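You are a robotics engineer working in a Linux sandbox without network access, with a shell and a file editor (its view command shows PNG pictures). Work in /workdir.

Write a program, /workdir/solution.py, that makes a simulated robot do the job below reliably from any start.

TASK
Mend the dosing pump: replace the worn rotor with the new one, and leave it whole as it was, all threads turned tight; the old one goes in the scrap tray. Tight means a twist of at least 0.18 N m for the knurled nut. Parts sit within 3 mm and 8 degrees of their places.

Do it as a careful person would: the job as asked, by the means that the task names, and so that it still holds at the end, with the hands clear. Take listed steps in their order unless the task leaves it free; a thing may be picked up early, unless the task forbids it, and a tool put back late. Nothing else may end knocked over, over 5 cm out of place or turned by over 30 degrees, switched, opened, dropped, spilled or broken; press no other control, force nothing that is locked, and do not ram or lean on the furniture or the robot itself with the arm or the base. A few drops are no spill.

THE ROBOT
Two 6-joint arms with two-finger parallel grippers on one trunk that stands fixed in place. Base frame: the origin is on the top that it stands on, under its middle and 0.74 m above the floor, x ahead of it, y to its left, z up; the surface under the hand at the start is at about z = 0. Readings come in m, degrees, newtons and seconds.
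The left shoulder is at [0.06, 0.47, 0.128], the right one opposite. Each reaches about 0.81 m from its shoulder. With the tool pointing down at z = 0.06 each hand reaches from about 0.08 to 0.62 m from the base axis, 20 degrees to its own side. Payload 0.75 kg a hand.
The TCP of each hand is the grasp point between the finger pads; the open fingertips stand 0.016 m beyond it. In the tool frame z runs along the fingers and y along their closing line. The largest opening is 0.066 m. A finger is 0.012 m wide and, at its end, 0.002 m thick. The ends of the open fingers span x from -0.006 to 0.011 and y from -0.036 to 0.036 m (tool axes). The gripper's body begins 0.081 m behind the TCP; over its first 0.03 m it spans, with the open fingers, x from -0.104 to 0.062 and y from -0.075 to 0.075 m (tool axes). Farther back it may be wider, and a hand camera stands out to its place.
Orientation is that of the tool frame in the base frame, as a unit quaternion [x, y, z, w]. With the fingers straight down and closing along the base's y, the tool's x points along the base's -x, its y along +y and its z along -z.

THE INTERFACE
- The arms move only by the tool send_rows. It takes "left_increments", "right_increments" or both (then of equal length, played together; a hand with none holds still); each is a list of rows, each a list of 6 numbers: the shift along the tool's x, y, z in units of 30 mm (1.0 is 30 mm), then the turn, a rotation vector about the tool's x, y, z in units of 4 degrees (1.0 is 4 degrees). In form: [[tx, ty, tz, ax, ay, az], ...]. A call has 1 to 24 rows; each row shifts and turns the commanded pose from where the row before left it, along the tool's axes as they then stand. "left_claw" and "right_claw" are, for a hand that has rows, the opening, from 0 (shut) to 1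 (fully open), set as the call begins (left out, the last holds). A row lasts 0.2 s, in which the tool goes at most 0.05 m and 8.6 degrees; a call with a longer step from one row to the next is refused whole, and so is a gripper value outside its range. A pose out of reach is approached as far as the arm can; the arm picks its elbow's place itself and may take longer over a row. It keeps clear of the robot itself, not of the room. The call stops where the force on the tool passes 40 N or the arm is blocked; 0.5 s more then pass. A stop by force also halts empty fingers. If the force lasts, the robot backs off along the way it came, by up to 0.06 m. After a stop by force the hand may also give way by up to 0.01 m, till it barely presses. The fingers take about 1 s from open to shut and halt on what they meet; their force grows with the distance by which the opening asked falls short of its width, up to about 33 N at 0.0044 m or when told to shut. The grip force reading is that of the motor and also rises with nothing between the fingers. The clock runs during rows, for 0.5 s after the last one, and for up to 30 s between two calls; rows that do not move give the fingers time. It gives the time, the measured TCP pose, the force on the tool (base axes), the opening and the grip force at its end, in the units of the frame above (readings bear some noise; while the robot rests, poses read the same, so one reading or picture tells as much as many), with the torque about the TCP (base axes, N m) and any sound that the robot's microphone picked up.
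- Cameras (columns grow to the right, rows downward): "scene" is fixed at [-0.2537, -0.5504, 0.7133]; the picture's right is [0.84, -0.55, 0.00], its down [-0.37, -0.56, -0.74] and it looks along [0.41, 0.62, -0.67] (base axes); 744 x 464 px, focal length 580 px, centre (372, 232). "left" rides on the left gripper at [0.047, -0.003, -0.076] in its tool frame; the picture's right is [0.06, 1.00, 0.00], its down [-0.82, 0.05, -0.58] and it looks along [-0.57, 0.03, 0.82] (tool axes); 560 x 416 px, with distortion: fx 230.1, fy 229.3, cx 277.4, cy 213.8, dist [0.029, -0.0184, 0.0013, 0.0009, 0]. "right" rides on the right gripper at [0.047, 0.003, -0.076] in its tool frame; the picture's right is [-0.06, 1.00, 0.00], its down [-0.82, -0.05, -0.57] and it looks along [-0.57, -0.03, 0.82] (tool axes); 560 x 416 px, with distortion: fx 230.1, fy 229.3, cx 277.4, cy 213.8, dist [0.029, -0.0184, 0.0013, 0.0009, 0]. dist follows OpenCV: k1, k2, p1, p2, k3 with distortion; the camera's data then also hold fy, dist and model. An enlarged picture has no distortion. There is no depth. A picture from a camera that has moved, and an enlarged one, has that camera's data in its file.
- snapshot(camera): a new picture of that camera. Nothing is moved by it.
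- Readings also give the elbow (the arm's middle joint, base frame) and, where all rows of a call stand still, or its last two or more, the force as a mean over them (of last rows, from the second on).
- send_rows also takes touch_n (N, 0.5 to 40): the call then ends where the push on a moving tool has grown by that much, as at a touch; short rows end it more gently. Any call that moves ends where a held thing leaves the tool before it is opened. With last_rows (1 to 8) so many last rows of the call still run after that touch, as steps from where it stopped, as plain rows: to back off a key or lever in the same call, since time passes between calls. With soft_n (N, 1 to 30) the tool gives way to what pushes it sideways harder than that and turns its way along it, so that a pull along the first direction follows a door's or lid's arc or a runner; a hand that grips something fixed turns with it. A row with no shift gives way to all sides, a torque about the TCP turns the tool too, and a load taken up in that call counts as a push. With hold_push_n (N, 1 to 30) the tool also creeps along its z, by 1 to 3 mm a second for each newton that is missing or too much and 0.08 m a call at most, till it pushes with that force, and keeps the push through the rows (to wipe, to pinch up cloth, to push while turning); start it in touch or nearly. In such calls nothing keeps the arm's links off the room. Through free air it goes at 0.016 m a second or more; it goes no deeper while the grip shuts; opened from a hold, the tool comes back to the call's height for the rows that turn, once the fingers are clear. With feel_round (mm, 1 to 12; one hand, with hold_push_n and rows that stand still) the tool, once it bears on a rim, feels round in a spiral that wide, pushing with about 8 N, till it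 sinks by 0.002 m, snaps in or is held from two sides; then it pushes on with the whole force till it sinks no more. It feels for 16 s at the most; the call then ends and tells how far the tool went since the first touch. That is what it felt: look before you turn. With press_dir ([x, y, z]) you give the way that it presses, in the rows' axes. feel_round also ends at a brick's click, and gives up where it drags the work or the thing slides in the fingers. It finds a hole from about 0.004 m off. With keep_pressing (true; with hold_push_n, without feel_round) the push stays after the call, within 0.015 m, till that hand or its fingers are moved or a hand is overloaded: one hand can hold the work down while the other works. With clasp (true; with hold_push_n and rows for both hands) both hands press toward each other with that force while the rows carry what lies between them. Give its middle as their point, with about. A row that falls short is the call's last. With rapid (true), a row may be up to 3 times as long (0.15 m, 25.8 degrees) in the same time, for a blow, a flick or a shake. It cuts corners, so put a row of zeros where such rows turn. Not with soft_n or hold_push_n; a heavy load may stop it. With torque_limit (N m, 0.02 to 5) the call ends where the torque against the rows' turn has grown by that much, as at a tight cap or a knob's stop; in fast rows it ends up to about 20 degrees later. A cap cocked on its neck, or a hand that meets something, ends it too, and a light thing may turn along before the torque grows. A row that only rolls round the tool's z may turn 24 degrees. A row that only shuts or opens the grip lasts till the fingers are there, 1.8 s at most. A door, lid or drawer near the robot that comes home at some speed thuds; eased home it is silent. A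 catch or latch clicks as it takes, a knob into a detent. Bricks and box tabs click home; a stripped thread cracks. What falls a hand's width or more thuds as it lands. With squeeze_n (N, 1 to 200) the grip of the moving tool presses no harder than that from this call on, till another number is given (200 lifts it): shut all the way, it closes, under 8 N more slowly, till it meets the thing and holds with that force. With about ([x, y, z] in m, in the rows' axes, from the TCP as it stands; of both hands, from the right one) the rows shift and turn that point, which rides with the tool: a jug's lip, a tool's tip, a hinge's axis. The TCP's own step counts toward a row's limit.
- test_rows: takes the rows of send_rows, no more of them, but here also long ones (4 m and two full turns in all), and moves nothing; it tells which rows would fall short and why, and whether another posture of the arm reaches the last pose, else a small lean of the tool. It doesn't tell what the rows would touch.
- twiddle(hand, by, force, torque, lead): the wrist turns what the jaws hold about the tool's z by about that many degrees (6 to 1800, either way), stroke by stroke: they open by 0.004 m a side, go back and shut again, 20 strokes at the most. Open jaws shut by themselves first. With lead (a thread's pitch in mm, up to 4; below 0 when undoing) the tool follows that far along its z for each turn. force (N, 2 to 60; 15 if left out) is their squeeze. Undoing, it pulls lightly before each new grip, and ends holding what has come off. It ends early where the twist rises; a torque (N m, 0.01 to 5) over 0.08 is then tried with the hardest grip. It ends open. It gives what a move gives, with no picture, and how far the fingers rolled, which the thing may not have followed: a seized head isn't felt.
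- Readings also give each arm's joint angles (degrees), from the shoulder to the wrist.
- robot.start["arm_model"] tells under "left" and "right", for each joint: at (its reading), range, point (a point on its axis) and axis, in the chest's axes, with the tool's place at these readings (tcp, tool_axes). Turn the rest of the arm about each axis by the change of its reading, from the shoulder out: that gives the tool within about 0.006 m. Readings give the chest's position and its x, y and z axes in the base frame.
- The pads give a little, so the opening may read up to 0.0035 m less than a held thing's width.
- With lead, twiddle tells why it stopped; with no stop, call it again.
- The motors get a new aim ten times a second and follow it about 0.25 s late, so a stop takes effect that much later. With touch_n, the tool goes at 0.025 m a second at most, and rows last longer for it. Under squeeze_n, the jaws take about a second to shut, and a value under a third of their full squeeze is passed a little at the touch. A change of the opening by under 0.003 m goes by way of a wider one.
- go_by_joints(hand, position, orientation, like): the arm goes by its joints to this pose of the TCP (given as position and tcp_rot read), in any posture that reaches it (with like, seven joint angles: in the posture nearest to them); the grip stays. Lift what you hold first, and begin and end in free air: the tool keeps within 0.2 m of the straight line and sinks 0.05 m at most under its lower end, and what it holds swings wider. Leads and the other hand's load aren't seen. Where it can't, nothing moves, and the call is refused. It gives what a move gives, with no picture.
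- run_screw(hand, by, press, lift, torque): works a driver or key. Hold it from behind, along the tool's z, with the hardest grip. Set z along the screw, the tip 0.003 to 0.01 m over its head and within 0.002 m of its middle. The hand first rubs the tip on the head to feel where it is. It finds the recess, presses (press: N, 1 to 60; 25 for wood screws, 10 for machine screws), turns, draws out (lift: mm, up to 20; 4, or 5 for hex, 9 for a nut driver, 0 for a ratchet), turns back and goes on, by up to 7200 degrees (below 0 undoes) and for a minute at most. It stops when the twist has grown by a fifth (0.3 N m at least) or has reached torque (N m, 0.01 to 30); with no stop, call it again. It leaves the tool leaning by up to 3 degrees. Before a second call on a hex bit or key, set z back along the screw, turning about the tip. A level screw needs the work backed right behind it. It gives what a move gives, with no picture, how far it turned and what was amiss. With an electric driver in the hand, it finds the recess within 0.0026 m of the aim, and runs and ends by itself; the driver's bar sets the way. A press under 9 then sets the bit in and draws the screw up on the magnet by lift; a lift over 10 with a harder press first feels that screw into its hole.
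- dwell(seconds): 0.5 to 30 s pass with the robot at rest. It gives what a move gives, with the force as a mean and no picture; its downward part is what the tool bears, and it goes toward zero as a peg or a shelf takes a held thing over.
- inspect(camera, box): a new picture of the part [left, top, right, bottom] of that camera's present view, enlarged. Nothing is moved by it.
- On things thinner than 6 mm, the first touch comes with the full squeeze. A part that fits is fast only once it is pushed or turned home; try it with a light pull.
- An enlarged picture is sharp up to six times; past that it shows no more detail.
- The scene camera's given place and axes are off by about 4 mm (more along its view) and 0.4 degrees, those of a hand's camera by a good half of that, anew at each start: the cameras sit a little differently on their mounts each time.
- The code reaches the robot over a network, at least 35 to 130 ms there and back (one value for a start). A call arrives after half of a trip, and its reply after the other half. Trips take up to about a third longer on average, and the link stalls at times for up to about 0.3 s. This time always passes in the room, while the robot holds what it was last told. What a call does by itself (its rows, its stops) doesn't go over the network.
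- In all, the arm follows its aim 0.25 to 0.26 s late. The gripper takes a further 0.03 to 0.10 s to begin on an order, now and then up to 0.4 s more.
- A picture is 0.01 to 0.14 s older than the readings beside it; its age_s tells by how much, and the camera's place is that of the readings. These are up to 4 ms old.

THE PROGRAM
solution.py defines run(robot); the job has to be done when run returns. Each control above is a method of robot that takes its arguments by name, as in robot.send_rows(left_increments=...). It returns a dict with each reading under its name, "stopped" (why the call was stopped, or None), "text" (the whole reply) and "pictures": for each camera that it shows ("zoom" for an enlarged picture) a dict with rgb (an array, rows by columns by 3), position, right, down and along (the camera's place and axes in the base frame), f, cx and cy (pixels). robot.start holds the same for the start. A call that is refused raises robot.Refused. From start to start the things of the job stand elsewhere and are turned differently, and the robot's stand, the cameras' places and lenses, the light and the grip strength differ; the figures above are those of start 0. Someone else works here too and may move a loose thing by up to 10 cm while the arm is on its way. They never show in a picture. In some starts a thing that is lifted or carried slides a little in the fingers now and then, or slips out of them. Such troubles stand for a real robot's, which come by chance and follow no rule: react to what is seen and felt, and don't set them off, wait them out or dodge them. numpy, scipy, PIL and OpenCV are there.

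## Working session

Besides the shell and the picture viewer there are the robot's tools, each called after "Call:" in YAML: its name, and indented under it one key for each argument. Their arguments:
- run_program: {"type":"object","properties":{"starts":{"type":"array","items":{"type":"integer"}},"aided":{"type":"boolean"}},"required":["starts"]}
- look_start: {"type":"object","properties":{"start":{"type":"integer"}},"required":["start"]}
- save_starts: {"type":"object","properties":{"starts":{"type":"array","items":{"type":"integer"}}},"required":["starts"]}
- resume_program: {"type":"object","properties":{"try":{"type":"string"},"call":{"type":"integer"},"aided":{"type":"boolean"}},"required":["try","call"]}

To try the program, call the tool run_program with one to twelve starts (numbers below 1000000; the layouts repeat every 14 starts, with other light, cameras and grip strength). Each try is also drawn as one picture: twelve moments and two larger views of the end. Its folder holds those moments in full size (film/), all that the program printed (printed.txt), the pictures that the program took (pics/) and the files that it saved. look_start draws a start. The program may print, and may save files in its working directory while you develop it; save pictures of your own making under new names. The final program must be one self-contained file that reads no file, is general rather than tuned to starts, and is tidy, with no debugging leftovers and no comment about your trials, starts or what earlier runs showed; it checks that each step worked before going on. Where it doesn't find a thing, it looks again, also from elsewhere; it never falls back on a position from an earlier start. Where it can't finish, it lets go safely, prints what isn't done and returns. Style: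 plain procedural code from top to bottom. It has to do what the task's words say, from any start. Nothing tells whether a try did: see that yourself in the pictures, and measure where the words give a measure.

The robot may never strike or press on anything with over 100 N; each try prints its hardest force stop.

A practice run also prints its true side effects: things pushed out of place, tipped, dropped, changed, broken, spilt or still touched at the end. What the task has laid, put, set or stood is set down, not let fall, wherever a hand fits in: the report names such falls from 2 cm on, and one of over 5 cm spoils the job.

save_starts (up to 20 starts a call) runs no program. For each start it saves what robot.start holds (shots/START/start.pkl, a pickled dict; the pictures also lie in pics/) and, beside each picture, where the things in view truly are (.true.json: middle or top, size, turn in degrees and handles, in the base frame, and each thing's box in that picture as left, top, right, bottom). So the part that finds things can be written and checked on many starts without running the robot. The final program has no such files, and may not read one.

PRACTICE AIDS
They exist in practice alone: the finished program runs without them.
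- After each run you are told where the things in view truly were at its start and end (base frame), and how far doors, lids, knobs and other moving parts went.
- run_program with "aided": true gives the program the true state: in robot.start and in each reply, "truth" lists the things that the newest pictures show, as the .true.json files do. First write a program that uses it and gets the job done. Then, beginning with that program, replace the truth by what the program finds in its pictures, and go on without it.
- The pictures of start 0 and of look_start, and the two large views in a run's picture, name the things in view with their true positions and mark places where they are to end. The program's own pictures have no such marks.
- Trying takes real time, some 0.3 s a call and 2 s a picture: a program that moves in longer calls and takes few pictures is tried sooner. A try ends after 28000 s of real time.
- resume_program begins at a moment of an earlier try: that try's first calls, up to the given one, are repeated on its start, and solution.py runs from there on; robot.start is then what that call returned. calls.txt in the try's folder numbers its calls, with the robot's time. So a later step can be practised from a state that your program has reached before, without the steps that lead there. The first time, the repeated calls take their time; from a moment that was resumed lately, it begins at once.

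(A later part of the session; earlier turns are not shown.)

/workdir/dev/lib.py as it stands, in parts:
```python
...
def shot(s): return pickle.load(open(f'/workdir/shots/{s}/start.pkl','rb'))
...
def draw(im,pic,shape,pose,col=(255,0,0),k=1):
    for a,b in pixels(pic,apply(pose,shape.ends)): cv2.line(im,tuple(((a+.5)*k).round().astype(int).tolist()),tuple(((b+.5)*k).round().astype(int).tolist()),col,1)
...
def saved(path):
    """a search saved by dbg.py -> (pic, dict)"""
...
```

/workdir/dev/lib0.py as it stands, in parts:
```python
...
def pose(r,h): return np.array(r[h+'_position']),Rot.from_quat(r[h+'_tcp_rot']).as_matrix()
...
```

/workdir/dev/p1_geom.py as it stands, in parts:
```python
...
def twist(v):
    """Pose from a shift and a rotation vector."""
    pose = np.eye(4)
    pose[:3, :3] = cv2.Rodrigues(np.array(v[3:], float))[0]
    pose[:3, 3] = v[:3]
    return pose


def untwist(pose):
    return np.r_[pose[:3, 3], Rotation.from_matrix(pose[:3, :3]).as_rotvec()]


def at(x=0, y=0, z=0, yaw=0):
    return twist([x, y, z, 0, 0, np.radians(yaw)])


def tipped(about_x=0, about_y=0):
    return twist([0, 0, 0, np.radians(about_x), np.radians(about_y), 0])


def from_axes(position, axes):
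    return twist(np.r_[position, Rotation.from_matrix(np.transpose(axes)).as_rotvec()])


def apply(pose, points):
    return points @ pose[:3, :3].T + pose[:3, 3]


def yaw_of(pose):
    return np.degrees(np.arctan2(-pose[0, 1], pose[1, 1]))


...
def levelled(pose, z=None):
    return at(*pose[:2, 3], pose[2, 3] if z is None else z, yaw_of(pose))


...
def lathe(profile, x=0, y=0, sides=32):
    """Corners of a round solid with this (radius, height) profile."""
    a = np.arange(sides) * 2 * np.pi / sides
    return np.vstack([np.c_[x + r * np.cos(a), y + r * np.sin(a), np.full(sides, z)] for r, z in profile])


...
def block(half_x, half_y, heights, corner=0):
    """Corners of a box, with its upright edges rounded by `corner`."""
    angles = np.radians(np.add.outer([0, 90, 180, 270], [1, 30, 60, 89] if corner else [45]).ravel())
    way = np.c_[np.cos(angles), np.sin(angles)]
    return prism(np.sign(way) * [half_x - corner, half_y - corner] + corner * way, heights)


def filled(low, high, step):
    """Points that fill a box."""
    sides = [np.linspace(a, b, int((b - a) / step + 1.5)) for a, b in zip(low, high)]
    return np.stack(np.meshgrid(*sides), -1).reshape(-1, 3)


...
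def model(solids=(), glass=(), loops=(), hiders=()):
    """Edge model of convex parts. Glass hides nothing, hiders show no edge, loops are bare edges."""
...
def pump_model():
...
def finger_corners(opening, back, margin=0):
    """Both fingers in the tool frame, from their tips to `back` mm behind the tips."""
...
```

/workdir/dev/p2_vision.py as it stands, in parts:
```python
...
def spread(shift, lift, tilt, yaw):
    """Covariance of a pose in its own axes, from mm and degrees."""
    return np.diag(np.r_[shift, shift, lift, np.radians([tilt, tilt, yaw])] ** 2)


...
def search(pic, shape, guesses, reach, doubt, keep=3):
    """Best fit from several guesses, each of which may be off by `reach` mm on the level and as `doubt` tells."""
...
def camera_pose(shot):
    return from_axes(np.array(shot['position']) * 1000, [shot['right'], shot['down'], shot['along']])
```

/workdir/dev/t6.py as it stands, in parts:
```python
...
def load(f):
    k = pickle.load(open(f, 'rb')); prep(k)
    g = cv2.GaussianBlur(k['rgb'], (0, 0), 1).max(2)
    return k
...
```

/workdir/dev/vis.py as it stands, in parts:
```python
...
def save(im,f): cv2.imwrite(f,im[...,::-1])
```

View /tmp/m.png

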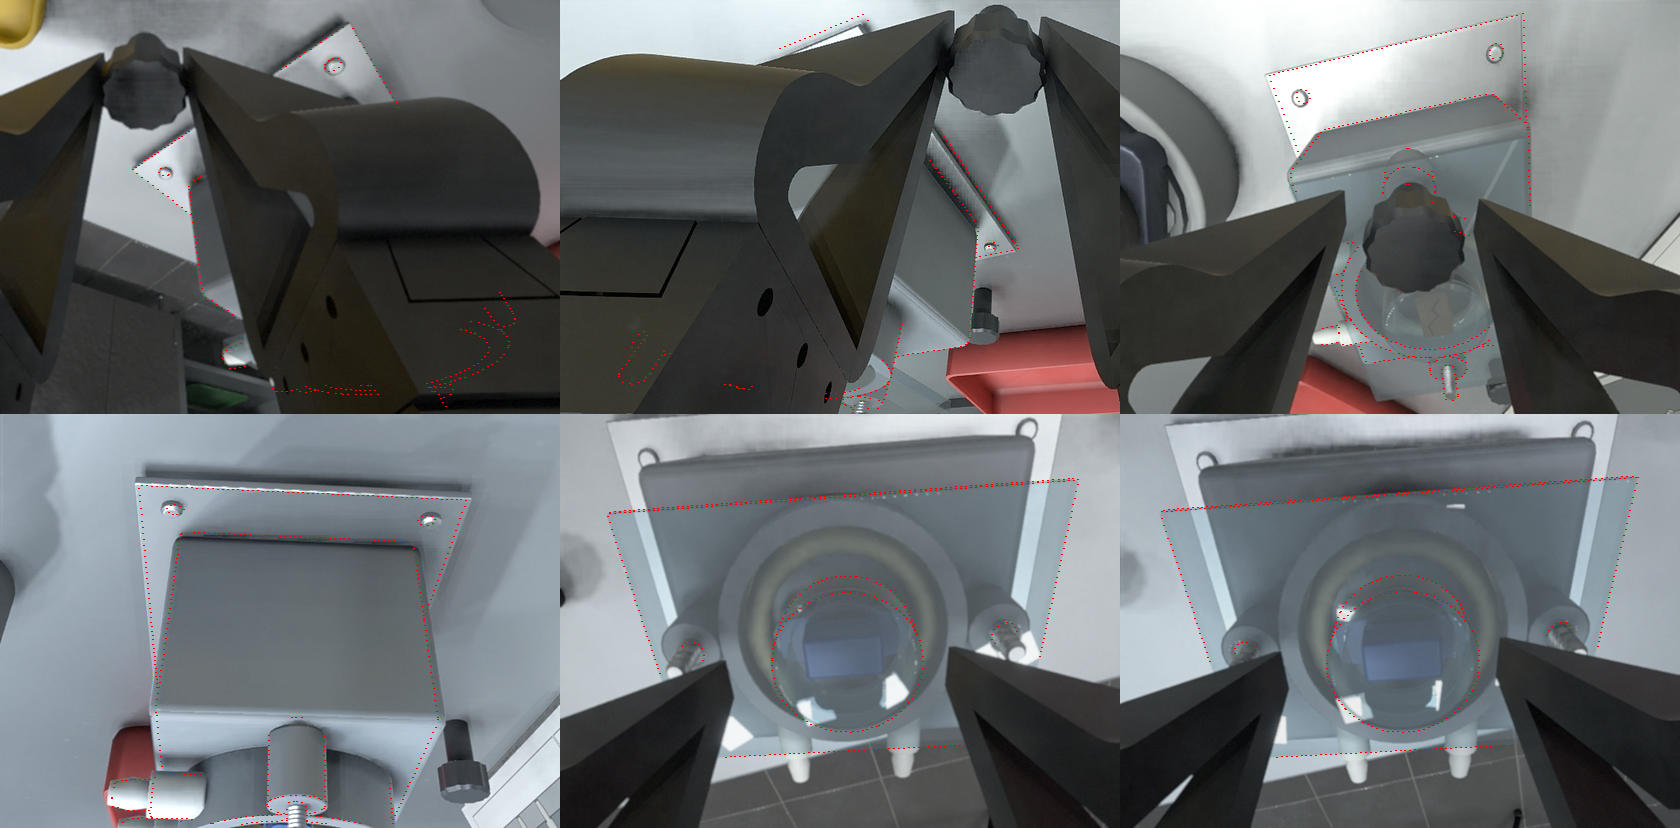

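```bash
cd /workdir/dev; cat > an10.py <<'E'
from lib import *
import sys
shape=pump_model()
for s in sys.argv[1:]:
  o=[]
  for f in sorted(glob.glob(f'/workdir/runs/025_start{s}/o/*.pkl')):
    d=pickle.load(open(f,'rb'))
    if d['name']=='pump' and d['reach']==8 and d['call']<176:
        pic,d=saved(f)
        r=search(pic,shape,[d['found']['pose']],3,spread(3,3,1.5,2),1)
        w=untwist(r.pose@inv(levelled(r.pose)))[3:]*57.3
        o.append(f"#{d['call']} c{pic.pose[1,3]:.0f} y{yaw_of(pic.pose):.0f} {r.score:.2f} t{w[0]:.1f},{w[1]:.1f}")
  print(s,' | '.join(o))
E
export OMP_NUM_THREADS=1; python3 an10.py 11 & python3 an10.py 5; wait
cat > an11.py <<'E'
from lib import *
from PIL import Image
ims=[]
for p,op in (('025_start3/o/0178_048',24.2),('025_start13/o/0187_049',24.2),('025_start11/o/0174_043',36)):
    pic,d=saved(f'/workdir/runs/{p}.pkl'); tool=pic.pose@inv(from_axes([47.5,0,-77.5],[[0,1,0],[-.82,0,-.575],[-.575,0,.82]]))
    cell=Record(); sh=shot(int(p.split('/')[0][9:]))
    for n in('left','right'):
        c=camera_pose(sh['pictures'][n]); t=twist(np.r_[np.array(sh[n+'_position'])*1000,Rotation.from_quat(sh[n+'_tcp_rot']).as_rotvec()])
        tool=pic.pose@inv(inv(t)@c)
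        if n==('right' if '3/' in p and '13' not in p else 'left'): break
    im=(255*(pic.rgb/255)**.5).astype(np.uint8).copy()
    car=filled([-25,op/2+14,-78],[18,op/2+70,-45],200) if 0 else block(22,28,[-78,-45])+[-4,op/2+42,0]
    draw(im,pic,model([car,car*[1,-1,1]]+finger_corners(op,75,1)),tool)
    ims.append(im)
Image.fromarray(np.hstack(ims)).save('/tmp/m.png')
E
python3 an11.py
```

```text
5 #41 c4 y-158 0.72 t-0.1,2.4 | #46 c5 y-158 0.74 t0.4,-1.0 | #52 c3 y-157 0.66 t0.1,-1.2 | #56 c3 y-158 0.61 t0.2,-0.6 | #61 c3 y-157 0.61 t0.3,-0.8 | #66 c3 y-157 0.69 t0.2,-1.4 | #70 c4 y-157 0.65 t0.1,-1.3 | #74 c4 y-158 0.69 t0.2,-1.1 | #80 c3 y-157 0.61 t0.3,-0.5 | #86 c2 y-157 0.65 t0.2,-1.4 | #92 c-87 y-17 0.68 t0.1,0.3 | #98 c-87 y-16 0.68 t0.2,0.3 | #101 c-87 y-16 0.70 t0.2,0.3 | #106 c-86 y-16 0.70 t0.2,0.1 | #126 c17 y54 0.67 t-0.4,0.8 | #130 c18 y53 0.58 t-0.4,0.9
11 #26 c23 y-158 0.75 t0.5,0.3 | #32 c23 y-158 0.71 t1.2,-0.6 | #36 c21 y-161 0.71 t0.5,-0.5 | #41 c23 y-161 0.70 t1.4,-1.0 | #48 c22 y-161 0.68 t1.6,-1.5 | #51 c23 y-161 0.68 t0.7,-0.7 | #56 c24 y-161 0.69 t1.3,-0.6 | #63 c23 y-161 0.69 t1.4,-1.3 | #70 c23 y-161 0.70 t1.3,-1.1 | #77 c23 y-162 0.69 t1.0,-0.7 | #84 c-63 y-21 0.71 t0.2,0.4 | #93 c-41 y-63 0.75 t0.5,-0.2 | #97 c-42 y-63 0.74 t0.4,-0.2 | #101 c-42 y-63 0.72 t0.4,-0.3 | #126 c28 y53 0.61 t-1.7,2.7 | #129 c28 y52 0.57 t-0.3,0.0 | #134 c34 y59 0.65 t-1.1,2.3 | #141 c34 y59 0.61 t-0.7,0.9 | #146 c35 y59 0.59 t-0.6,0.8 | #151 c34 y59 0.59 t-0.6,0.9 | #154 c35 y59 0.62 t-1.1,2.5 | #161 c36 y60 0.62 t-1.1,2.6 | #167 c35 y59 0.60 t-0.5,0.7 | #171 c35 y59 0.58 t-0.4,0.9 | #174 c106 y-161 0.50 t-1.2,1.4
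```

View /tmp/m.png

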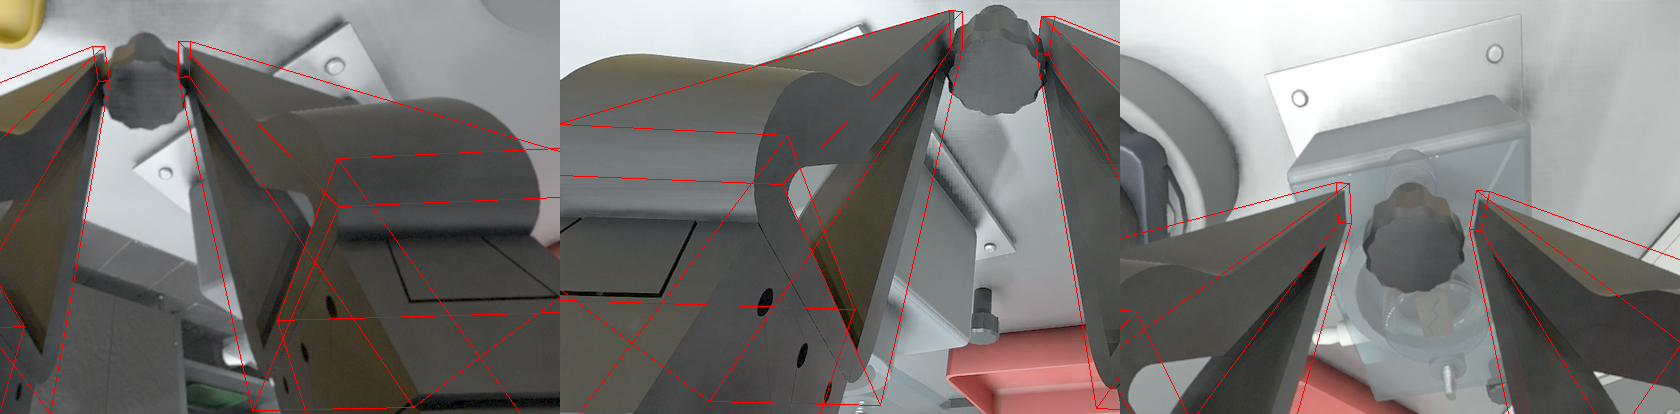

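```bash
cd /workdir/dev; cat > an12.py <<'E'
from lib import *
import sys
def pm(zr,zb):
    body = [block(52.15 + r, 42.15 + r, [z], r) for r, z in ((3.75, 4), (3.75, 62), (3.25, 63.9), (1.9, 65.3), (0.2, 65.8))]
    solids = [np.vstack(body), lathe([(36.85, zr), (36.85, 84)], sides=48)]
    loops = [block(85, 60, [4]), lathe([(31, 84)], sides=48)]
    for side in (-1, 1):
        solids.append(lathe([(8.9, zb), (8.9, 84)], x=side * 46))
        solids.append(lathe([(3, 84), (3, 99), (1.8, 100)], x=side * 46, sides=20))
        for profile in ([(5.75, 20), (5.75, 45.9)], [(4, 45.9), (4, 53.5), (3.2, 59)]):
            solids.append(apply(at(side * 20, 0, 75.5) @ tipped(about_x=90), lathe(profile, sides=24)))
        loops += [lathe([(3.2, 5.5)], side * 73.2, y, 16) for y in (-47, 47)]
    return model(solids, loops=loops, hiders=[block(84.5, 59.5, [0, 3.5])])
shape=pm(*[float(a) for a in sys.argv[1:3]])
S=[];T=[]
for s in (11,5,3,13):
  for f in sorted(glob.glob(f'/workdir/runs/025_start{s}/o/*.pkl'))[::3]:
    d=pickle.load(open(f,'rb'))
    if d['name']=='pump' and d['reach']==8:
        pic,d=saved(f)
        r=search(pic,shape,[d['found']['pose']],3,spread(3,3,1.5,2),1)
        T.append(norm(untwist(r.pose@inv(levelled(r.pose)))[3:]*57.3)); S.append(r.score)
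print(sys.argv[1:],len(S),np.percentile(S,[10,50,90]),np.percentile(T,[50,75,90]))
E
export OMP_NUM_THREADS=1; python3 an12.py 64 64 & python3 an12.py 66 66; wait
```

```text
['64', '64'] 66 [0.61 0.67 0.75] [0.42 0.78 1.6 ]
['66', '66'] 66 [0.6  0.66 0.74] [0.35 0.8  1.53]
```

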